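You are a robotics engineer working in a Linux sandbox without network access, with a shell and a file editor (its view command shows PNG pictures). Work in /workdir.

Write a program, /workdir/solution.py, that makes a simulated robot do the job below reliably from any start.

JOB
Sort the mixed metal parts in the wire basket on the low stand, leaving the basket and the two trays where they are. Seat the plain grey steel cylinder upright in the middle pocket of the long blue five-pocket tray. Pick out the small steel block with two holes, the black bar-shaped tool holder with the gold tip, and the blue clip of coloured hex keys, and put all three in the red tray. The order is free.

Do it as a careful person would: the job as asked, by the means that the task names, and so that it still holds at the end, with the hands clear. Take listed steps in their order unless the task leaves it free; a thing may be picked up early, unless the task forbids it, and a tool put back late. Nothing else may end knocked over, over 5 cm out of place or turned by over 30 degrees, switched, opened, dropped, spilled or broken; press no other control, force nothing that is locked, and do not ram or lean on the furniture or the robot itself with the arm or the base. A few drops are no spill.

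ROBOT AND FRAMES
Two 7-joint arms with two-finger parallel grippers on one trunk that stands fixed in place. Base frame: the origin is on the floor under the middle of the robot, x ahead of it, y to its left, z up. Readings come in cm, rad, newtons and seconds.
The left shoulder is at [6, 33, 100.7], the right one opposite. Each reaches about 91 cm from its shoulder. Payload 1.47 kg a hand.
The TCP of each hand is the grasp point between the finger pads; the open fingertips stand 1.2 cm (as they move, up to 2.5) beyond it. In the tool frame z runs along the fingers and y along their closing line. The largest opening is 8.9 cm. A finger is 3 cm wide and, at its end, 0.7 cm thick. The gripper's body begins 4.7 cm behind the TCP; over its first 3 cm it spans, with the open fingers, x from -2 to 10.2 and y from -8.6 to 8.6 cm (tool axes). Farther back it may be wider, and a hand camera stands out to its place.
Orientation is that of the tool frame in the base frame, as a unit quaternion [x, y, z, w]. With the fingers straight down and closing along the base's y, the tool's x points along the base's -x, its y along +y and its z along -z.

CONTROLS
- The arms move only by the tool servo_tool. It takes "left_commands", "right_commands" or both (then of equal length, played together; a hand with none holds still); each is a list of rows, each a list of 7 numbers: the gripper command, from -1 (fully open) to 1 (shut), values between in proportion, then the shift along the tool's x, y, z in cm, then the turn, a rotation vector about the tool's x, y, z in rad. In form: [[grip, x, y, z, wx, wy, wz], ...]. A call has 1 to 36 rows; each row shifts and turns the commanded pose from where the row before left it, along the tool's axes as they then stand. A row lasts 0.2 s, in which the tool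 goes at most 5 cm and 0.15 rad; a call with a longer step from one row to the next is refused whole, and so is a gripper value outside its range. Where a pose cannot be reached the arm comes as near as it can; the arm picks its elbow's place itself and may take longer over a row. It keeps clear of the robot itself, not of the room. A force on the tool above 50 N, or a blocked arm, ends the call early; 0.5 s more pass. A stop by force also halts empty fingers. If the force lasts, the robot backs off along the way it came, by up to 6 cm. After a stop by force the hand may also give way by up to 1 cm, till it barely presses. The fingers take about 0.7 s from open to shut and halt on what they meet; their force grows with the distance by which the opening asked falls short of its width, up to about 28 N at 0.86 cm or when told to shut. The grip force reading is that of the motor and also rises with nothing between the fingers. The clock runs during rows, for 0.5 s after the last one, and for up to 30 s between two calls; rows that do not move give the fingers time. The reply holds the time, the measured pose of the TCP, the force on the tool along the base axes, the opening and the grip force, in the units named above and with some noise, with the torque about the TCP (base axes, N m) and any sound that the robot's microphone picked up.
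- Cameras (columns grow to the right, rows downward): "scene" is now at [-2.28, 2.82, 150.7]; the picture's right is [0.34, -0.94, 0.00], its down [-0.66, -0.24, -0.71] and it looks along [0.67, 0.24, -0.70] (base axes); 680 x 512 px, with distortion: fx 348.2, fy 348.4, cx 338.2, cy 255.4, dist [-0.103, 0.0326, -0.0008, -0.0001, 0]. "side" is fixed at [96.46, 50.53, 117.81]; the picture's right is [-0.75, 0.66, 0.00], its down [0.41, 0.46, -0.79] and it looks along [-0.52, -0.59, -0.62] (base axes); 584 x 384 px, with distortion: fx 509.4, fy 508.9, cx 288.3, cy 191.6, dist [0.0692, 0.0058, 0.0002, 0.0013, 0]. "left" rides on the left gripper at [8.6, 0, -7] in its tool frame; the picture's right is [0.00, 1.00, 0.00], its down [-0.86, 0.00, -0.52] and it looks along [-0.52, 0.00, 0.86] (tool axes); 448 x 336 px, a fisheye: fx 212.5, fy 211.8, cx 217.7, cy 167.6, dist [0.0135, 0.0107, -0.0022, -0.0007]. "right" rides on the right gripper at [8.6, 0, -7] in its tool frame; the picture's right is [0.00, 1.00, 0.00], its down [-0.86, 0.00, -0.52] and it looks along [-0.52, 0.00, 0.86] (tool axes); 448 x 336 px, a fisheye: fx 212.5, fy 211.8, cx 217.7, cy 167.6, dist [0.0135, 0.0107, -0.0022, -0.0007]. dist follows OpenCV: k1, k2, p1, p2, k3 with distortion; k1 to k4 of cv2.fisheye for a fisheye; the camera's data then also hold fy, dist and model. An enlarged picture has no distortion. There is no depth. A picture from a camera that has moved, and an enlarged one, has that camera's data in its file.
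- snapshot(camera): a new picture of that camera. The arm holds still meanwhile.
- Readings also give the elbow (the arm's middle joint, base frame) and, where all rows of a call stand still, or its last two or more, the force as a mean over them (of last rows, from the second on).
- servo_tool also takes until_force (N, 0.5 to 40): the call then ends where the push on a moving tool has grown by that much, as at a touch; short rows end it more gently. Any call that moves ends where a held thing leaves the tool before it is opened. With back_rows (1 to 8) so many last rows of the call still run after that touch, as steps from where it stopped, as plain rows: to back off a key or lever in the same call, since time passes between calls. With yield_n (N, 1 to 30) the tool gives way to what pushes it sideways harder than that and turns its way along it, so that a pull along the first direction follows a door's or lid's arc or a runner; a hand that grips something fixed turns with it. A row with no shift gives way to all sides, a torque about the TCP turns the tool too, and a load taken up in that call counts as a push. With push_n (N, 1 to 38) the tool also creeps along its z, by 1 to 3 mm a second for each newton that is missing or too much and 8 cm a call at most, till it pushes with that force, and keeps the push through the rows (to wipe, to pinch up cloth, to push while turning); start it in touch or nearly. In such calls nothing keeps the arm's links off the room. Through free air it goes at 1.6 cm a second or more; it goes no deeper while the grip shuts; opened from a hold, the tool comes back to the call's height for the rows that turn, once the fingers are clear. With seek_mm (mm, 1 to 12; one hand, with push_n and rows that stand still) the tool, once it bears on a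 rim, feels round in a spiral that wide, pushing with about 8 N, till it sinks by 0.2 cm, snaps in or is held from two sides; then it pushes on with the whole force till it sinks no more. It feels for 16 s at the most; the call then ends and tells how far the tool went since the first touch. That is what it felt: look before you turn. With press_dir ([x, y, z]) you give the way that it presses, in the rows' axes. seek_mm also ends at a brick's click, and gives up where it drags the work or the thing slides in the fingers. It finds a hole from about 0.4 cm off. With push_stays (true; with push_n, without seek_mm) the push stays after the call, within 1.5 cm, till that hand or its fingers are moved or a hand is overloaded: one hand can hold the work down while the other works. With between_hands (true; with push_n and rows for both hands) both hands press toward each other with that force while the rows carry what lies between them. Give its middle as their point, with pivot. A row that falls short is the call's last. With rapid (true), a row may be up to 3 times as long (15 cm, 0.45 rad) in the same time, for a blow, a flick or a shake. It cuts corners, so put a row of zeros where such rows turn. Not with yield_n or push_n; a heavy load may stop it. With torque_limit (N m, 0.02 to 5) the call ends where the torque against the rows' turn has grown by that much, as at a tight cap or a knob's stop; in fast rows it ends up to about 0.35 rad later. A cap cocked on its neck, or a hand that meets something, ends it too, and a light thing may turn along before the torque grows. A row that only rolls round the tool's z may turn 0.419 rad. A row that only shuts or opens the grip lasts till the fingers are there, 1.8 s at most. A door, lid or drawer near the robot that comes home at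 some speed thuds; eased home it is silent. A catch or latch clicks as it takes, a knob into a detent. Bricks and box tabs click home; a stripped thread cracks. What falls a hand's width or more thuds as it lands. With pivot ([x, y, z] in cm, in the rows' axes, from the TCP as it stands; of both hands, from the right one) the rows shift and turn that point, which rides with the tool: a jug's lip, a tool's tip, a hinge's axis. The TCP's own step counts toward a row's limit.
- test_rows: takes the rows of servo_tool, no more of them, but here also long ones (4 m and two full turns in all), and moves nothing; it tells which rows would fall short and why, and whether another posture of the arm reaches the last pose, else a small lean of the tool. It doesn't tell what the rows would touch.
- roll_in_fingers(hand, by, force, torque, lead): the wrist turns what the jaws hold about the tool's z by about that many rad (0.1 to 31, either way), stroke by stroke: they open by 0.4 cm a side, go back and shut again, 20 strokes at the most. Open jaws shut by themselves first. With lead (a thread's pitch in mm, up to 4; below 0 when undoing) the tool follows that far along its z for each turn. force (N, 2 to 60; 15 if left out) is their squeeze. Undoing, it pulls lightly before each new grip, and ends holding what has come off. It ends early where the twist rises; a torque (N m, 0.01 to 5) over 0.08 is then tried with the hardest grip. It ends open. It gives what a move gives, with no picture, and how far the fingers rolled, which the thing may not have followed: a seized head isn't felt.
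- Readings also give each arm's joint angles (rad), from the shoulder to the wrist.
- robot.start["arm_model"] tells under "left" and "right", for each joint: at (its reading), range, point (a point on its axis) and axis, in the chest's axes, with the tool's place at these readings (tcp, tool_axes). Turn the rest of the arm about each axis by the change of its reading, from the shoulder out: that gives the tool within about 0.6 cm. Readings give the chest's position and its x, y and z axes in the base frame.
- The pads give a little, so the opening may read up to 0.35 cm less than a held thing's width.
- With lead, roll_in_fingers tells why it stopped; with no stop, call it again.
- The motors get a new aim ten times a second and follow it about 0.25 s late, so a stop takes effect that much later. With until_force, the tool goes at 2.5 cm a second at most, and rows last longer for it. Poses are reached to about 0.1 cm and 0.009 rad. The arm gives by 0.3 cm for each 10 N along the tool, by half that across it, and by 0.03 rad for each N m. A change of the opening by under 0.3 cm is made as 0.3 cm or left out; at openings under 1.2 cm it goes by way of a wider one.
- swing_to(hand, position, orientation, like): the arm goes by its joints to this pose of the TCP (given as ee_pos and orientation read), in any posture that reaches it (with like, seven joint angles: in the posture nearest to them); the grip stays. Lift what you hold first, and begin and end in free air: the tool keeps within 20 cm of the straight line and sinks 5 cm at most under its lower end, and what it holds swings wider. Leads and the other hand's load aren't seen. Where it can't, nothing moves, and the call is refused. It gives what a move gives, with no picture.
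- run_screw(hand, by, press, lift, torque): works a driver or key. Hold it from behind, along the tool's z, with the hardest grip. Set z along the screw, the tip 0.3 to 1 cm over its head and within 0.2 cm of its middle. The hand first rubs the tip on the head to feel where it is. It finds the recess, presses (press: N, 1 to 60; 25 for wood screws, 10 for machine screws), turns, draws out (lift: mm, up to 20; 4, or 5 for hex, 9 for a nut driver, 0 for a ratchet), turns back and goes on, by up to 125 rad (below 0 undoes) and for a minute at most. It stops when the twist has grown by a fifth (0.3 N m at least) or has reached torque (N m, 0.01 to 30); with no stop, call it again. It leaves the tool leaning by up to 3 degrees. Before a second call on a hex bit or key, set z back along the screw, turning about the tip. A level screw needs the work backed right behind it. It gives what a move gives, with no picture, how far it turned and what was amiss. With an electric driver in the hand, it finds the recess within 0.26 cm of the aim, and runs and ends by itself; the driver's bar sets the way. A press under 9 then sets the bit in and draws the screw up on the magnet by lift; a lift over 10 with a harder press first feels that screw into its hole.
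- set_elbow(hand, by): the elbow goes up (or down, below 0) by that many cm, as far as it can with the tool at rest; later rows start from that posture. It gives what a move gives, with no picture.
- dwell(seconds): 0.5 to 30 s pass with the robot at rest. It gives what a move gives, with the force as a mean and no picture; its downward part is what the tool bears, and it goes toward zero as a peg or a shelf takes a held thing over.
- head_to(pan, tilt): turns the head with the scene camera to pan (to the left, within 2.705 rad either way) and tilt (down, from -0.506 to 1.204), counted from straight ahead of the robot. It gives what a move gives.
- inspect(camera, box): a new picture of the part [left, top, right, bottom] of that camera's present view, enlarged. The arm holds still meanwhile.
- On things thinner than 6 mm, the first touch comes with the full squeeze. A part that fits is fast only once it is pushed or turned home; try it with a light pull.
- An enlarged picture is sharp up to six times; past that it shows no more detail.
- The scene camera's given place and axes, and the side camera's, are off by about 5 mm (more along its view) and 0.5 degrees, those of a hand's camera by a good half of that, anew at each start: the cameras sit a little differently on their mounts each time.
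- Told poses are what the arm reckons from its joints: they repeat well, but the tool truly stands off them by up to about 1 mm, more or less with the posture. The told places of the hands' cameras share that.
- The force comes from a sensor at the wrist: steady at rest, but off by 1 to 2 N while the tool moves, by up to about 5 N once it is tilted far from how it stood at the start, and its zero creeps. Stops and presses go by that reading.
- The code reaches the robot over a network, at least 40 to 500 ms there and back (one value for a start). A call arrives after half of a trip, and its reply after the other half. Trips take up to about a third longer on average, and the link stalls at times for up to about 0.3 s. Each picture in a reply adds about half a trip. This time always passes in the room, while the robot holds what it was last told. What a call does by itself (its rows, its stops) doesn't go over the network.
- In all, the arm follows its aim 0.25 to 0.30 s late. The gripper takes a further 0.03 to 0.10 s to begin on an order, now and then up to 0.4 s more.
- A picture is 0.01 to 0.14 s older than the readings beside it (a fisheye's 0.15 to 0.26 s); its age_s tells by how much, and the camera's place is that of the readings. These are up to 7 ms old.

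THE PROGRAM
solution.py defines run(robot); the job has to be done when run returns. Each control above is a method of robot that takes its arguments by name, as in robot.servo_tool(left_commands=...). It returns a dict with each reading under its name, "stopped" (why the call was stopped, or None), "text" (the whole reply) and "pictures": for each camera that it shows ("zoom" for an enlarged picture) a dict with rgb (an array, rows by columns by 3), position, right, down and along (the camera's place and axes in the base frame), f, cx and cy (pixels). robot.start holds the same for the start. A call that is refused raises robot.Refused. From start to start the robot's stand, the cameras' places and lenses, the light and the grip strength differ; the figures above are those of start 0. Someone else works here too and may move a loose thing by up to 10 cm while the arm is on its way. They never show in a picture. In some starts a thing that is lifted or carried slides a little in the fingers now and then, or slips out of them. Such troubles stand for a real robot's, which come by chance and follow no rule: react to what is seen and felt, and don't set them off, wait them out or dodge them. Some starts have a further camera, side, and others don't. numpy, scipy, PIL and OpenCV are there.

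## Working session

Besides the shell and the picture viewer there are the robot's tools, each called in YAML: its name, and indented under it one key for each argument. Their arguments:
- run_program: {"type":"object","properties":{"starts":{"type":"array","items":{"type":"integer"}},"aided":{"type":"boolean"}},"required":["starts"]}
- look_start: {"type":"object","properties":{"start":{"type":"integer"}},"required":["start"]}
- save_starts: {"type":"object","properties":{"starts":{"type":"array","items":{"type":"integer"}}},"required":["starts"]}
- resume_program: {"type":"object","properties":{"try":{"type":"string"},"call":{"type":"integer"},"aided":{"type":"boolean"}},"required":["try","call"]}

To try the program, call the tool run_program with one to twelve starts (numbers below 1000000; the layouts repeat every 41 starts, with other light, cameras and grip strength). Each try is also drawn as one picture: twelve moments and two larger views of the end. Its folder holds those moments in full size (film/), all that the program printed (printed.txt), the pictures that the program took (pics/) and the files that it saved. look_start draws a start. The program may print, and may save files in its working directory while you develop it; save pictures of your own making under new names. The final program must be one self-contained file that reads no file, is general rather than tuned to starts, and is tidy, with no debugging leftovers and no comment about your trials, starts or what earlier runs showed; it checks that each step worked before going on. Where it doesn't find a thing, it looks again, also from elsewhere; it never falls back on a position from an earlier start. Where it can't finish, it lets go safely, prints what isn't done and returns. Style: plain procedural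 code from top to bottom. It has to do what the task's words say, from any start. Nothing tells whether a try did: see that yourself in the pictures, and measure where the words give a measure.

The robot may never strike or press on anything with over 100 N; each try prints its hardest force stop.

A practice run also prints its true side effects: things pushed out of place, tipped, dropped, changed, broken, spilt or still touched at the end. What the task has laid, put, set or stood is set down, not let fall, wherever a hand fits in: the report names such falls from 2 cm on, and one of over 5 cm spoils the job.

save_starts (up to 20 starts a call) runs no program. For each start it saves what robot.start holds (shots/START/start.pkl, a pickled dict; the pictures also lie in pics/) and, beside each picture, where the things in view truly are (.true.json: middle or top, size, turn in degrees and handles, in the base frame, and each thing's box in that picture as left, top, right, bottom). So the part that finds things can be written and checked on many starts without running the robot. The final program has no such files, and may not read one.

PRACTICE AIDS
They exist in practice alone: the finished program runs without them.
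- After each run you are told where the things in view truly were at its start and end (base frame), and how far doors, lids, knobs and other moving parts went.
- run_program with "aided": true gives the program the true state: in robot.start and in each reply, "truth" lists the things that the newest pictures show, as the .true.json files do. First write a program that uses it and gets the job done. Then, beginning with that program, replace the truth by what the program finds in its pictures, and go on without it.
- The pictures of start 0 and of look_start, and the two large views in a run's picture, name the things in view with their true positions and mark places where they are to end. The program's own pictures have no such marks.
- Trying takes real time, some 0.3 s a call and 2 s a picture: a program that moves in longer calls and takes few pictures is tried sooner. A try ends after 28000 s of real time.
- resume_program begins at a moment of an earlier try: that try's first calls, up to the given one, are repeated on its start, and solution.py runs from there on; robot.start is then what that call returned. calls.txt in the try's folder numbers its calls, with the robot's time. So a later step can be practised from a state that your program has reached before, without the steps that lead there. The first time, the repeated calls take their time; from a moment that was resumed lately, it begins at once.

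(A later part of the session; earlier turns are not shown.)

```bash
cd /workdir && cat src/a_head.py src/b_geom.py src/c_vision.py
```

```text
"""Sort the parts in the wire basket: the cylinder into the middle pocket, the rest into the red tray.

Lengths are in cm and angles in rad. A pose is a 4 x 4 matrix in the base frame. Each thing's own
frame sits in its middle, with x along its length and z up when it lies or stands as usual.
"""
from collections import Counter
from itertools import product
from types import SimpleNamespace

import cv2
import numpy as np
from scipy.ndimage import gaussian_filter1d, maximum_filter1d
from scipy.spatial.transform import Rotation

# ---------------------------------------------------------------- what is known about the things

SIZE = {
    "keys": np.array([10.5, 3.6, 2.8]),
    "block": np.array([5.6, 2.6, 1.8]),
    "holder": np.array([12.0, 2.0, 2.0]),
    "cylinder": np.array([4.5, 4.5, 6.0]),
    "red": np.array([17.0, 9.0, 4.0]),
    "blue": np.array([25.6, 5.4, 1.6]),
}
WEIGHT = {"keys": 1.6, "block": 2.0, "holder": 3.7, "cylinder": 7.3}
WORDS = {"keys": "hex key clip", "block": "steel block", "holder": "tool holder",
         "cylinder": "steel cylinder", "red": "red tray", "blue": "pocket tray"}
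PARTS = ("keys", "block", "holder", "cylinder")
TRAYS = ("blue", "red")
WALL, FLOOR = 0.3, 0.4                # how thick these are in both trays
RIM = np.array([27.8, 17.5, 14.4])    # the basket's rim: half length, half width, height
RIM_RADIUS = 0.45
TRAY_SIDE = {"keys": 1, "block": -1}  # the red tray's wall that a part lies against
TRAY_TURNS = {"keys": ([0], [0]), "block": ([0], [0, 5, -5]), "holder": ([0, 5, 10], [0, -4, -8])}  # pitch, yaw in degrees

# ---------------------------------------------------------------- and about the robot

SHOULDER = {"left": np.array([6.0, 33.0, 100.7]), "right": np.array([6.0, -33.0, 100.7])}
UPPER_ARM, FOREARM = 29.76, 35.11     # shoulder to elbow, and elbow to wrist joint
FOREARM_KINK = 0.223                  # between the latter line and the forearm's axis
WRIST_BACK, WRIST_ASIDE = 24.67, 7.6  # the wrist joint behind the TCP and off the tool's axis
WRIST_RADIUS = 3.9
FULL_OPENING = 8.9
PAD_HALF, FINGER = 1.55, 1.4           # half a pad's width, and a finger's thickness
TILTS = np.radians([-20, -10, 0, 8, 15, 19, 23, 27, 31, 35])
HOVER = 4.4                           # the height over a grasp from which the hand takes a last look
RISES = (0.0, HOVER / 2, HOVER)
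SAG = 1.3                             # extra room under a load, in case it slides in the fingers
RELEASE = 0.5                         # how much the fingers open to let go
TOUCH, BUMP = 2.0, 4.0                # the forces (N) that end a careful move and a low travel
PARK_HEIGHT = 92.0
GATE_HEIGHT = 22.0                    # over the basket's floor, where the elbow may swing
ELBOW_UP = [0.0, -0.3, 0.0, 2.4, 0.0, 0.8, 0.0]
CORNERS = np.array(list(product((-1.0, 1.0), repeat=3)))
UP = np.array([0.0, 0.0, 1.0])

# ---------------------------------------------------------------- and about pictures

COLOURS = ["red", "blue", "yellow", "grey", "dark", "shine", "black", "any"]
ALIKE = {"keys": ["blue"], "blue": ["keys"], "block": ["cylinder", "holder"], "cylinder": ["block", "holder"]}
RUN = 14                              # points along each short run of an edge
WIDE, COARSE, FINE = (3, 2, 1.2), (1.2, 0.7), (0.4, 0.3)  # how far from an edge the picture is searched, step by step
FREE = np.diag([1.0, 1.0, 1.0, 0.3, 0.3, 0.3])
FLAT, LEVEL = FREE[[0, 1, 5]], FREE[[0, 1, 2, 5]]
CLEAR, FAINT = 0.45, 0.3              # how well a thing must show: at a first look, and at the least
HEAD_TURNS = [(0.0, 0.9), (0.5, 0.9), (-0.5, 0.9), (0.0, 0.6), (0.0, 1.15)]
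VIEWPOINTS = [[(6, -12), (-9, -12)], [(14, -6), (-2, -3)], [(-15, -6), (2, -18)]]  # over the basket, in pairs


class Trouble(Exception):
    """A step did not work; the job looks again and starts that step anew."""


class Slip(Trouble):
    """A part has slid in the fingers, or out of them."""


# ---------------------------------------------------------------- poses


def shift(x=0.0, y=0.0, z=0.0):
    pose = np.eye(4)
    pose[:3, 3] = x, y, z
    return pose


def turn(x=0.0, y=0.0, z=0.0):
    pose = np.eye(4)
    pose[:3, :3] = Rotation.from_rotvec([x, y, z]).as_matrix()
    return pose


def nudged(pose, step):
    """The pose shifted by step[:3] and turned about its own middle by step[3:], in base axes."""
    result = turn(*step[3:6]) @ pose
    result[:3, 3] = pose[:3, 3] + step[:3]
    return result


def raised(poses, height):
    return shift(z=height) @ poses


def carried(pose, points):
    return np.asarray(points) @ pose[:3, :3].T + pose[:3, 3]


def heading(pose):
    return np.arctan2(pose[1, 0], pose[0, 0])


def lean(tilt):
    """The tool with its camera ahead and its fingers down, leaning forward by tilt."""
    return turn(y=-tilt) @ turn(x=np.pi)


def difference(start, end):
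    """The shift and the rotation vector, in base axes, that lead from one pose to another."""
    return np.r_[end[:3, 3] - start[:3, 3], Rotation.from_matrix(end[:3, :3] @ start[:3, :3].T).as_rotvec()]


def between(start, end, step, swing):
    """Poses on the straight way to end, at most step cm and swing rad apart."""
    way = difference(start, end)
    count = int(max(1, np.ceil(np.linalg.norm(way[:3]) / step), np.ceil(np.linalg.norm(way[3:]) / swing)))
    return [nudged(start, way * (i + 1) / count) for i in range(count)]


def half_height(name, pose):
    """How far a thing in this pose reaches below its middle."""
    if name == "cylinder":
        return SIZE[name][2] / 2 * abs(pose[2, 2]) + SIZE[name][0] / 2 * np.hypot(pose[2, 0], pose[2, 1])
    return np.abs(pose[2, :3]) @ SIZE[name] / 2


def lying_frames(name, pose):
    """The thing's frame renamed so that z is its most upward axis, with the sizes along the new axes.

    There is one for each way that x can point; the fingers close along y.
    """
    if name == "cylinder":
        axis = pose[:3, 2] * np.sign(pose[2, 2] + 1e-9)
        frame = pose.copy()
        if axis[2] > 0.7:
            across = np.cross(axis, [1.0, 0.0, 0.0])
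            across /= np.linalg.norm(across)
            frame[:3, :3] = np.column_stack([np.cross(across, axis), across, axis])
            return [(frame @ turn(z=angle), SIZE[name]) for angle in np.radians(range(0, 360, 15))]
        across = np.cross(UP, axis) / np.linalg.norm(axis[:2])
        frame[:3, :3] = np.column_stack([axis, across, np.cross(axis, across)])
        return [(frame @ turn(z=angle), SIZE[name][::-1]) for angle in (0, np.pi)]
    top = np.argmax(np.abs(pose[2, :3]))
    frames = []
    for first, sign in product([k for k in range(3) if k != top], (1, -1)):
        x, z = pose[:3, first] * sign, pose[:3, top] * np.sign(pose[2, top])
        frame = pose.copy()
        frame[:3, :3] = np.column_stack([x, np.cross(z, x), z])
        frames.append((frame, SIZE[name][[first, 3 - first - top, top]]))
    return frames


# ---------------------------------------------------------------- shapes as boxes, and gaps between them


def spans(*limits):
    """Middles and half sizes of boxes given as (x0, x1, y0, y1, z0, z1)."""
    limits = np.array(limits, float).reshape(-1, 3, 2)
    return limits.mean(2), np.abs(limits[:, :, 1] - limits[:, :, 0]) / 2


def fingertip(width):
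    """How far the fingertips stand beyond the TCP; they swing back as they open."""
    return np.sqrt(5.47 ** 2 - (width / 2 - 0.75) ** 2) - 2.9


def hand_shape(width):
    tip, inner = fingertip(width), width / 2
    knuckle = np.interp(width, [0, 3.3, 5.6, 8.9], [5.3, 6.7, 7.7, 8.6])
    limits = []
    for s in (1, -1):
        limits += [(-PAD_HALF, PAD_HALF, s * inner, s * (inner + 0.7), tip - 4.1, tip),
                   (-0.85, 0.85, s * (inner + 0.7), s * (inner + 1.4), tip - 4.1, tip - 0.75),
                   (-1.4, 1.4, s * (inner + 0.3), s * (inner + 1.9), tip - 6.5, tip - 4.0),
                   (-1.0, 1.0, s * (inner + 1.5), s * (inner + 3.2), tip - 7.0, tip - 4.8),
                   (-0.7, 0.7, s * (inner + 3.0), s * knuckle, tip - 11.0, tip - 5.8)]
    limits += [(-2.9, 2.9, -5.2, 5.2, -8, -4.7), (-3.35, 3.35, -5.2, 5.2, -12, -8),
               (-3.8, 3.8, -5.2, 5.2, -15.5, -12), (-3.8, 3.8, -5.4, 3.8, -21.5, -15.5),
               (-5.7, -3.3, -2.2, 2.2, -12, -8),
               (7.4, 10.9, -1.5, 1.5, -10.0, -6.7), (3.3, 8.0, -0.6, 0.6, -12.8, -9)]
    return spans(*limits)


def thing_boxes(name, pose):
    """A thing as a list of (pose, half size)."""
    half = SIZE[name] / 2
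    if name == "cylinder":
        return [(pose @ turn(z=k * np.pi / 4), half * [1, np.tan(np.pi / 8), 1]) for k in range(4)]
    if name != "red":
        return [(pose, half)]
    x, y, z = half
    middles, halves = spans((-x, x, -y, y, -z, FLOOR - z), (-x, x, y - WALL, y, -z, z), (-x, x, -y, WALL - y, -z, z),
                            (x - WALL, x, -y, y, -z, z), (-x, WALL - x, -y, y, -z, z))
    return [(pose @ shift(*middle), size) for middle, size in zip(middles, halves)]


def basket_boxes(basket):
    """The basket's four walls, its handles, and the room taken by the bracket beside it."""
    x, y, z = RIM
    r = RIM_RADIUS
    limits = [(14, x + 10, -y - 9, -y - 3.6, z + 6.5, z + 12)]
    for s in (1, -1):
        limits += [(-x, x, s * (y - r), s * (y + r), 0, z + r - 0.15), (s * (x - r), s * (x + r), -y, y, 0, z + r),
                   (s * x, s * (x + 1.7), -12, 12, z, z + 6.8)]
    return [(basket @ shift(*middle), size) for middle, size in zip(*spans(*limits))]


def surroundings(job, without=(), room=0.15):
    """Everything that hand and load must keep off, each box with the room to be left around it."""
    boxes = [(job.basket @ shift(z=-5), np.array([RIM[0], RIM[1], 5.0]), 0.2)]
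    boxes += [(*box, 0.5) for box in basket_boxes(job.basket)]
    for name, pose in job.poses.items():
        if name not in without:
            boxes += [(*box, room) for box in thing_boxes(name, pose)]
    return boxes


def gaps(poses, shape, boxes):
    """For each pose of a shape, its least spare distance from the boxes (separating axes)."""
    poses = np.asarray(poses, np.float32).reshape(-1, 4, 4)
    middles, halves = (np.asarray(part, np.float32).reshape(-1, 3) for part in shape)
    least = np.full(len(poses), 9.0, np.float32)
    own_axes = np.broadcast_to(np.eye(3, dtype=np.float32), (len(poses), 3, 3))
    for pose, half, room in boxes:
        axes = pose[:3, :3].T.astype(np.float32) @ poses[:, :3, :3]
        offset = (pose[:3, 3].astype(np.float32) - poses[:, None, :3, 3]) @ poses[:, :3, :3]
        mixed = np.cross(own_axes[:, :, None], axes[:, None]).reshape(-1, 9, 3)
        length = np.linalg.norm(mixed, axis=2, keepdims=True)
        lines = np.concatenate([own_axes, axes, np.where(length > 0.02, mixed / (length + 1e-9), axes[:, :1])], 1)
        extent = np.abs(lines @ axes.transpose(0, 2, 1)) @ half.astype(np.float32)
        apart = np.abs(lines @ offset.transpose(0, 2, 1) - lines @ middles.T) - np.abs(lines) @ halves.T
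        least = np.minimum(least, (apart - extent[:, :, None]).max(1).min(1) - room)
    return least


def thing_gaps(name, poses, boxes):
    return np.min([gaps(poses @ pose, (np.zeros(3), half), boxes) for pose, half in thing_boxes(name, np.eye(4))], 0)


def unit(vectors):
    return vectors / (np.linalg.norm(vectors, axis=-1, keepdims=True) + 1e-9)


def spare_reach(hand, tools):
    """The reach left at each tool pose; below zero also where the wrist would twist or lean too far."""
    tools = np.reshape(tools, (-1, 4, 4))
    back = SHOULDER[hand] - tools[:, :3, 3] + WRIST_BACK * tools[:, :3, 2]
    along = np.sum(back * tools[:, :3, 2], 1)
    aside = np.linalg.norm(back - along[:, None] * tools[:, :3, 2], axis=1)
    spare = UPPER_ARM + FOREARM - 0.25 - np.hypot(along, aside - WRIST_ASIDE)
    facing = np.sum(unit(tools[:, :2, 3] - SHOULDER[hand][:2]) * tools[:, :2, 0], 1)
    return np.where((facing > -0.55) & (tools[:, 2, 2] < -0.7), spare, -9.0)


def wrist_gaps(job, tools, joint, hinge, forearm):
    """The spare room between the wrist, taken as a few balls, and what stands up around the basket."""
    behind = tools[:, :3, 3] - WRIST_BACK * tools[:, :3, 2]
    balls = np.stack([behind + 4.2 * tools[:, :3, 2], behind - 1.6 * tools[:, :3, 2], joint + 3 * hinge, joint - hinge,
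                      joint - 5 * hinge, joint - 4 * hinge + 6 * forearm, joint + 12 * forearm], 1)
    outside = [np.abs(carried(np.linalg.inv(pose), balls)) - half for pose, half in basket_boxes(job.basket)]
    return np.linalg.norm(np.maximum(outside, 0), axis=3).min((0, 2)) - WRIST_RADIUS - 0.5


def wrist_posture(hand, tools, swivel):
    """The wrist's joint, its hinge and the forearm's direction, with the elbow turned so far from straight up."""
    z = tools[:, :3, 2]
    joint = behind = tools[:, :3, 3] - WRIST_BACK * z
    for _ in range(4):
        back = SHOULDER[hand] - joint
        length = np.linalg.norm(back, axis=1, keepdims=True)
        bend = np.arccos(np.minimum((FOREARM ** 2 + length ** 2 - UPPER_ARM ** 2) / (2 * FOREARM * length), 1))
        left = unit(np.cross(back, UP))
        elbow = np.cross(left, back / length) * np.cos(swivel) + left * np.sin(swivel)
        forearm = back / length * np.cos(bend + FOREARM_KINK) + elbow * np.sin(bend + FOREARM_KINK)
        hinge = unit(np.cross(z, forearm))
        joint = behind + WRIST_ASIDE * np.cross(hinge, z)
    return joint, hinge, forearm


def hand_gaps(job, hand, tools, width, boxes):
    """The spare room of the hand among the boxes, and of the wrist in the better of two postures."""
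    tools = np.reshape(tools, (-1, 4, 4))
    wrist = np.maximum(*[wrist_gaps(job, tools, *wrist_posture(hand, tools, swivel)) for swivel in (0.0, 0.3)])
    return np.minimum(gaps(tools, hand_shape(width), boxes), wrist - 0.3)


# ---------------------------------------------------------------- the arm's joints


def arm_pose(job, hand, joints):
    """The tool's pose at these joint angles, the joints' points and axes, and how the joints move the tool."""
    model = job.robot.start["arm_model"][hand]
    points, axes = np.array([*model["point"], model["tcp"]]), np.array([*model["axis"], *model["tool_axes"]])
    for i, change in enumerate(joints - model["at"]):
        rotation = cv2.Rodrigues(axes[i] * change)[0]
        points[i + 1:] = (points[i + 1:] - points[i]) @ rotation.T + points[i]
        axes[i + 1:] = axes[i + 1:] @ rotation.T
    points += job.robot.start["chest position"]
    tool = shift(*points[7])
    tool[:3, :3] = axes[7:].T
    return tool, points, axes, np.r_[np.cross(axes[:7], points[7] - points[:7]).T, axes[:7].T]


def joints_at(job, hand, joints, goal):
    """The joint angles at a pose near by: the arm gets there with the least turn of its joints."""
    for _ in range(2):
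        tool, _, _, slopes = arm_pose(job, hand, joints)
        damping = np.diag([0.3] * 3 + [3e-5] * 3)
        joints = joints + slopes.T @ np.linalg.solve(slopes @ slopes.T + damping, difference(tool, goal))
< truncated lines 319-376 >
...                for points in runs_between(-height, height, 2 * half[2])]
    for points, normals in outline:
        if half[2]:
            edges += [(points + s * height, normals, s * UP, normals + s * UP) for s in (1, -1)]
        else:
            edges += [(points, UP, UP, normals)]
    return [(carried(pose, points), [(normal + 0 * points) @ pose[:3, :3].T for normal in normals],
             np.linalg.norm(np.diff(points, axis=0), axis=1).sum(), COLOURS.index(colour)) for points, *normals in edges]


def edge_models():
    """The edges of everything that is looked for, each in its own frame; the fingers are fully open."""
    sideways = turn(x=np.pi / 2)
    slabs = {
        "keys": [slab("blue", (5.22, 1.33, 0.23), 0.25, shift(y=y) @ sideways) for y in (1.55, -1.55)]
        + [slab("yellow", (3.8, 0.36, 0.2), 0.0, shift(-0.5, -0.85, 0.95))],
        "block": [slab("grey", SIZE["block"] / 2 - 0.03)]
        + [slab("dark", (0.59, 0.59, 0), 0.59, shift(x, 0, 0.9)) for x in (0.72, -1.48)],
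        "holder": [slab("dark", SIZE["holder"] / 2), slab("yellow", (0.6, 0.6, 0.15), 0.0, shift(5.6, -0.3, 1.15))],
        "cylinder": [slab("grey", (2.22, 2.22, 2.93), 2.22)],
        "red": [slab("red", SIZE["red"] / 2, 1.1), slab("any", (8.2, 4.2, 0), 0.8, shift(z=2))],
        "blue": [slab("blue", SIZE["blue"] / 2)]
        + [slab("any", (2.38, 2.4, 0), 0.0, shift(5.06 * k, 0, 0.8)) for k in range(-2, 3)],
        "basket": [slab("shine", (RIM[0], 0.35, 0.35), 0.0, shift(0, s * RIM[1], RIM[2])) for s in (1, -1)]
        + [slab("shine", (0.35, RIM[1], 0.35), 0.0, shift(s * RIM[0], 0, RIM[2])) for s in (1, -1)],
        "fingers": [slab("black", (1.45, 1.86, 0), 0.3, shift(0, s * 4.47, -0.83) @ turn(x=s * np.pi / 2)) for s in (1, -1)]
        + [slab("black", (1.5, 0.23, 0.6), 0.0, shift(0, s * 4.98, 0.45)) for s in (1, -1)],
    }
    return {name: [np.array(column) for column in zip(*sum(parts, []))] for name, parts in slabs.items()}


# ---------------------------------------------------------------- pictures


def camera_pose(picture):
    pose = shift(*picture["position"])
    pose[:3, :3] = np.column_stack([picture["right"], picture["down"], picture["along"]])
    return pose


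def project(picture, camera, points):
    """The pixels at which a camera in this pose sees the points."""
    local = carried(np.linalg.inv(camera), points)
    if picture.get("model") == "fisheye":
        angle = np.arctan2(np.linalg.norm(local[..., :2], axis=-1, keepdims=True), local[..., 2:])
        flat = unit(local[..., :2]) * angle * np.polyval([*picture["dist"][::-1], 1], angle ** 2)
    else:
        flat = local[..., :2] / np.maximum(local[..., 2:], 0.1)
    return flat * [picture["f"], picture.get("fy", picture["f"])] + [picture["cx"], picture["cy"]]


def colour_maps(rgb, scale):
    """How much each pixel looks like each of the COLOURS; scale is in pixels per cm. Steel is told from mesh as plain."""
    def above(value, level, spread):
        return np.clip(0.5 + (value - level) / spread, 0, 1)

    def disc(size):
        return cv2.getStructuringElement(cv2.MORPH_ELLIPSE, (2 * max(int(size * scale / 2), 2) + 1,) * 2)

    r, g, b = cv2.split(cv2.GaussianBlur(rgb, (0, 0), max(0.6, 0.03 * scale)))
    grey = (r + g + b) / 3
    red, blue = above((r - g - abs(g - b)) / (r + 25), 0.2, 0.2), above((b - r) / (b + 150), 0.1, 0.05)
    yellow = above((np.minimum(r, g) - b) / (r + 40), 0.25, 0.16)
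    green = above((g - np.maximum(r, b)) / (g + 40), 0.12, 0.1)
    wires = cv2.morphologyEx(grey, cv2.MORPH_TOPHAT, disc(0.45)) / (grey + 25)
    mesh = cv2.morphologyEx(cv2.morphologyEx(wires, cv2.MORPH_CLOSE, disc(0.65)), cv2.MORPH_OPEN, disc(0.45))
    plain = 1 - np.max([above(mesh / (np.percentile(mesh, 80) + 0.01), 0.42, 0.4), red, blue, yellow, green], 0)
    dark = plain * above(4 * (b - g) - g, -30, 24) * above(-g, -90, 20)
    shine = above(cv2.morphologyEx(grey, cv2.MORPH_TOPHAT, disc(2.2)), 60, 100) * above(grey, 130, 100)
    return cv2.merge([red, blue, yellow, plain, dark, shine, above(-grey, -25, 50)])


def view_of(job, camera, picture, distance):
    """A picture balanced on its grey parts, with its camera's pose, its colour maps, and the hand that is in it."""
    rgb = picture["rgb"].astype(np.float32)
    neutral = rgb[np.ptp(rgb, axis=2) < 0.3 * rgb.max(2)]
    rgb *= 128 / neutral[neutral[:, 1] >= np.median(neutral[:, 1])].mean(0)
    hand = []
    if camera in SHOULDER:
        hand = [(job.aim[camera] @ shift(*middle), half + 0.15)
                for middle, half in zip(*hand_shape(job.now[camera + "_width"]))]
    return SimpleNamespace(picture=picture, pose=camera_pose(picture) @ job.mounts.get(camera, np.eye(4)), hand=hand,
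                           rgb=np.sqrt(rgb / 255), maps=colour_maps(rgb, picture["f"] / distance))


def sample(view, image, points):
    """The image's values at points of the room; not a number where they are outside the picture."""
    pixels = project(view.picture, view.pose, points).astype(np.float32)
    values = cv2.remap(image, pixels.reshape(-1, *pixels.shape[-2:]), None, cv2.INTER_LINEAR, borderValue=[np.nan] * 4)
    return values.reshape(*pixels.shape[:-1], -1)


def covered(view, points, boxes, depth):
    """Which points' lines of sight meet a box before this share of the way to them."""
    found = np.zeros(points.shape[:-1], bool)
    for pose, half in boxes:
        eye = (view.pose[:3, 3] - pose[:3, 3]) @ pose[:3, :3]
        way = (points - view.pose[:3, 3]) @ pose[:3, :3] + 1e-9
        middle, spread = -eye / way, np.abs(half / way)
        enter = (middle - spread).max(-1)
        found |= (enter > 0) & (enter < np.minimum((middle + spread).min(-1), depth))
    return found


# ---------------------------------------------------------------- fitting a thing's edges to pictures


def edge_clues(job, view, name, pose, offsets, fine):
    """For each visible run of edge: how much the picture changes at offsets across it, how a step of the pose
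    moves it, and its length; also the length of all runs in the picture, hidden or not.

    A coarse look wants the thing's colour to end at its outline; a fine one takes any change at any edge.
    """
    points, normals, lengths, colours = job.edges[name]
    points, normals = carried(pose, points), normals @ pose[:3, :3].T
    sight = unit(points - view.pose[:3, 3])
    front = np.sum(normals[:, :2] * sight[:, None], -1) < 0
    bend = np.sum(normals[:, 0] * normals[:, 1], -1)
    seen = (front[:, 0] != front[:, 1]) | (front.all(1) & ((bend > 0.999) | (fine & (bend < 0.5))))
    seen &= (fine | (colours != COLOURS.index("any"))[:, None]) & np.isfinite(sample(view, view.rgb, points)[..., 0])
    total = lengths @ seen.mean(1)
    seen[seen] = ~covered(view, points[seen], view.hand, np.inf)
    for other in job.poses.keys() - {name}:
        blends = not fine and other in ALIKE.get(name, ())
        depth = np.where(blends & (colours == colours[0]), np.inf, 0.99).repeat(seen.sum(1))
        seen[seen] = ~covered(view, points[seen], thing_boxes(other, job.poses[other]), depth)
    keep = seen.sum(1) > RUN / 2
    if not keep.any():
        return np.zeros((0, len(offsets))), np.zeros((0, 6)), np.zeros(0), [total]
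    points, share = points[keep], (seen[keep] / seen[keep].sum(1, keepdims=True))[..., None]
    outward = unit(np.cross(np.gradient(points, axis=1), sight[keep]))
    outward *= np.where(np.sum(outward * normals[keep, 2], -1, keepdims=True) < 0, -1, 1)
    strips = points[:, :, None] + outward[:, :, None] * offsets[:, None]
    if fine:
        values = sample(view, view.rgb, strips)
        roughness = np.abs(np.diff(values, axis=1, prepend=values[:, 1:2])).mean(-1, keepdims=True)
        profile = np.sum(np.concatenate([values, 3 * roughness], -1) * share[..., None], 1)
        change = np.linalg.norm(gaussian_filter1d(profile, 2.5, 1, order=1, mode="nearest"), axis=-1) * 25
    else:
        profile = np.sum(sample(view, view.maps, strips)[np.arange(keep.sum()), :, :, colours[keep]] * share, 1)
        change = -gaussian_filter1d(profile, 2.5, 1, order=1, mode="nearest") * 6.3
    slopes = np.sum(np.concatenate([outward, np.cross(points - pose[:3, 3], outward)], -1) * share, 1)
    return np.clip(np.nan_to_num(change), 0, 1), slopes, (lengths * seen.mean(1))[keep], [total]


def all_clues(job, views, *details):
    return map(np.concatenate, zip(*(edge_clues(job, view, *details) for view in views)))


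def fit(job, views, name, pose, freedom, reaches=COARSE + FINE):
    """Move a pose, by the steps in the rows of freedom, till the thing's edges meet those in the views."""
    for reach in reaches:
        offsets = np.linspace(-reach, reach, 41)
        change, slopes, lengths, _ = all_clues(job, views, name, pose, offsets, reach in FINE)
        peaks = change * (change == maximum_filter1d(change, 5, 1))
        peaks[:, [0, -1]] = 0
        slopes, step = slopes @ freedom.T, np.zeros(len(freedom))
        for spread in np.geomspace(reach, reach / 5, 6):
            weights = peaks * np.exp(-0.5 * ((offsets - (slopes @ step)[:, None]) / spread) ** 2)
            weighted = slopes.T * lengths * weights.max(1) ** 2
            step = np.linalg.solve(weighted @ slopes + 0.1 * np.eye(len(step)), weighted @ offsets[weights.argmax(1)])
        pose = nudged(pose, step @ freedom)
    return pose


def match(job, views, name, pose):
    """How well the thing's outline and edges in this pose show in the views, from 0 to 1."""
    score = 1.0
    for fine in (False, True):
        change, _, lengths, totals = all_clues(job, views, name, pose, np.linspace(-1, 1, 41) * (0.7 if fine else 1), fine)
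        score *= change[:, 20] @ lengths / (0.7 * lengths.sum() + 0.3 * totals.sum() + 2)
    return np.sqrt(score)


def search(job, views, name, frame, area, size):
    """The pose in the frame's level plane, within the area, in which a flat outline of this size is seen best."""
    cell = 0.8 if name == "basket" else 0.3
    grid = np.stack(np.meshgrid(*(np.arange(-half, half, cell) for half in area), [0.0]), -1)[:, :, 0]
    points, layers = carried(frame, grid), []
    for view in views:
        layer = sample(view, view.maps, points)
        own = layer[..., job.edges[name][3][0]]
        for other in job.poses.keys() & ALIKE.get(name, ()):
            own *= ~covered(view, points, thing_boxes(other, job.poses[other]), np.inf)
        layers.append(np.maximum(own, layer[..., job.edges[name][3][-1] % len(layer.T)]) if name == "keys" else own)
    seen = np.float32(np.nansum(layers, 0) / np.maximum(np.isfinite(layers).sum(0), 1))
    count = int(np.hypot(size[0], size[1]) / 2 / cell) + 5
    patch = np.stack(np.meshgrid(*[np.arange(-count, count + 1) * cell] * 2), -1)
    radius = size[0] / 2 if size[0] == size[1] else 0.0
    best = -np.inf, None
    for yaw in [0.0] if radius else np.arange(0, np.pi, min(6 * cell / size[0], 0.15)):
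        beyond = np.abs(patch @ turn(z=yaw)[:2, :2]) - size[:2] / 2 + radius
        distance = (np.linalg.norm(beyond, axis=-1) - radius if radius else beyond.max(-1)) / (1.4 * cell)
        weights = np.exp(-distance ** 2 / 2) * (1 - distance ** 2 if name == "basket" else -distance)
        scores = cv2.filter2D(seen, -1, weights / np.abs(weights).sum(), borderType=cv2.BORDER_CONSTANT)
        if scores.max() > best[0]:
            best = scores.max(), frame @ shift(*grid.reshape(-1, 3)[scores.argmax()]) @ turn(z=yaw)
    return best


def resting(job, name, pose):
    """The pose nearest to this one in which the thing lies flat on the basket's floor or on a tray's."""
    level = job.basket[2, 3]
    if name in PARTS and any(tray in job.poses and is_over(job, tray, pose) for tray in TRAYS):
        level += FLOOR
    top = lying_frames(name, pose)[0][0][:3, 2]
    flat = nudged(pose, np.r_[0, 0, 0, unit(np.cross(top, UP)) * np.arccos(min(top[2], 1))])
    return raised(flat, level + half_height(name, flat) - flat[2, 3])


def is_over(job, tray, poses):
    return np.all(np.abs((np.linalg.inv(job.poses[tray]) @ poses)[..., :2, 3]) < SIZE[tray][:2] / 2, axis=-1)


def farthest_move(name, pose, other):
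    """How far apart two poses of a thing are at its corners, or for the cylinder at the ends of its axis."""
    corners = CORNERS * SIZE[name] / 2 * (UP if name == "cylinder" else 1)
    return np.linalg.norm(carried(pose, corners) - carried(other, corners), axis=1).max()


def locate(job, views, name, expected):
    """A thing's pose in the basket and how well it shows. It is taken to lie flat unless that clearly fits worse."""
    def score(pose):
        return match(job, views, name, pose)

    ways, flips = [turn()], [turn()]
    if name == "cylinder":
        ways += [turn(y=np.pi / 2)]
    elif name in PARTS:
        ways, flips = ways + [turn(x=np.pi / 2)], [turn(x=x) @ turn(z=z) for x, z in product((0, np.pi), repeat=2)]
    guesses = [] if expected is None else [expected]
    for way, level in product(ways, (0.0, 2.0) if name in PARTS else (0.0,)):
        size = np.abs(way[:3, :3].round()) @ SIZE[name]
        top = search(job, views, name, raised(job.basket, level + size[2]), RIM[:2] - 1, size)[1]
        guesses += [raised(top, -size[2] / 2) @ way]
    flats, loose = [], []
    for guess in guesses:
        for found, pose, freedom in ((flats, resting(job, name, guess), FLAT), (loose, guess, FREE)):
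            pose = fit(job, views, name, pose, FLAT, COARSE)
            found.append(fit(job, views, name, max((pose @ flip for flip in flips), key=score), freedom))
    loose = max(loose, key=score)
    flat = max(flats + [fit(job, views, name, resting(job, name, loose), FLAT)], key=score)
    if farthest_move(name, loose, flat) < 0.5 or score(flat) > 0.87 * score(loose):
        return flat, score(flat)
    return loose, score(loose)


def refit(job, views, name, guesses, freedom):
    """The best of the fits that start at these poses, and how well it shows."""
    poses = [fit(job, views, name, pose, freedom, reaches) for pose in guesses for reaches in (FINE, COARSE + FINE)]
    scores = [match(job, views, name, pose) for pose in poses]
    return poses[np.argmax(scores)], max(scores)


def locate_held(job, view, name, tool, expected):
    """The pose of a thing between the pads, where it can slide down and swing."""
    view, pads = SimpleNamespace(**{**vars(view), "hand": []}), tool @ shift(z=1.5)
    across = np.r_[tool[:3, 1], 0, 0, 0]
    ahead = np.r_[unit(np.cross(tool[:3, 1], UP)), 0, 0, 0]
    swing = np.r_[np.cross(tool[:3, 1], (expected - pads)[:3, 3]), tool[:3, 1]]
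    steady, score = refit(job, [view], name, [expected], np.array([ahead, across]))
    guesses = [raised(pads @ turn(y=angle) @ np.linalg.inv(pads) @ expected, -slide)
               for angle, slide in product((0, 0.25, -0.25, 0.5, -0.5), (0, 0.9, 1.8))]
    loose, better = refit(job, [view], name, guesses, np.array([across, FREE[2], 0.3 * swing]))
    return steady if score > 0.92 * better else loose
```

```bash
cd /workdir && sed -n 238,269p src/b_geom.py; sed -n 1,34p src/c_vision.py
```

```text
    """The joint angles at a pose near by: the arm gets there with the least turn of its joints."""
    for _ in range(2):
        tool, _, _, slopes = arm_pose(job, hand, joints)
        damping = np.diag([0.3] * 3 + [3e-5] * 3)
        joints = joints + slopes.T @ np.linalg.solve(slopes @ slopes.T + damping, difference(tool, goal))
    return joints


def arm_room(job, hand, joints, way):
    """The least spare room of the wrist as the arm goes through the poses of the way from these joint angles."""
    states = []
    for before, after in zip(way, way[1:]):
        for pose in between(before, after, 2.0, 0.1):
            joints = joints_at(job, hand, joints, pose)
            _, points, axes, _ = arm_pose(job, hand, joints)
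            states.append((pose, points[5], axes[5], -axes[4]))
    return wrist_gaps(job, *map(np.array, zip(*states))).min()


def postures(job, hand, joints):
    """Other joint angles for the same pose of the tool, with the elbow swung ever farther to either side."""
    tool = arm_pose(job, hand, joints)[0]
    found = []
    for sign in (1, -1):
        swung, direction = joints, sign * np.eye(7)[2]
        for count in range(1, 31):
            free = np.linalg.svd(arm_pose(job, hand, swung)[3])[2][-1]
            direction = free * np.sign(free @ direction)
            swung = joints_at(job, hand, swung + 0.1 * direction, tool)
            if count % 3 == 0 and abs(swung[2]) < 0.9 and np.abs(swung[[4, 6]]).max() < 2.6:
                found.append(swung)
    return found

# ---------------------------------------------------------------- the things' edges, as the cameras see them


def runs_between(start, end, length):
    """Evenly spaced values from start to end, in runs that cover at most 2 cm of the length each."""
    count = int(np.ceil(length / 2.0 - 1e-6))
    share = (np.arange(count * RUN).reshape(count, RUN, 1) + 0.5) / max(count * RUN, 1)
    return start + share * (np.asarray(end) - start)


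def slab(colour, half, radius=0.0, pose=np.eye(4)):
    """The edges of a box with rounded upright corners; one without height is a mark on a face.

    Each edge is a run of points, the normals of the two faces that meet there and the way outward, a length, a colour.
    """
    def facing(angle):
        return np.concatenate([np.cos(angle), np.sin(angle), 0 * angle], -1)

    height = half[2] * UP
    middles = np.array([[1, 1, 0], [-1, 1, 0], [-1, -1, 0], [1, -1, 0], [1, 1, 0]]) * (np.array(half) - radius)
    outline, edges = [], []
    for quarter, (middle, following) in enumerate(zip(middles, middles[1:])):
        angles = np.linspace(quarter, quarter + 1, 9 if radius else 2)[:, None] * np.pi / 2
        outline += [(middle + radius * normals, normals)
                    for normals in facing(runs_between(angles[0], angles[-1], radius * np.pi / 2))]
        outline += [(points + radius * facing(angles[-1]), facing(angles[-1]))
                    for points in runs_between(middle, following, np.linalg.norm(following - middle))]
        for one, other in zip(facing(angles), facing(angles[1:])):
            edges += [(middle + radius * unit(one + other) + points, one, other, one + other)
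                      for points in runs_between(-height, height, 2 * half[2])]
    for points, normals in outline:
        if half[2]:
            edges += [(points + s * height, normals, s * UP, normals + s * UP) for s in (1, -1)]
```

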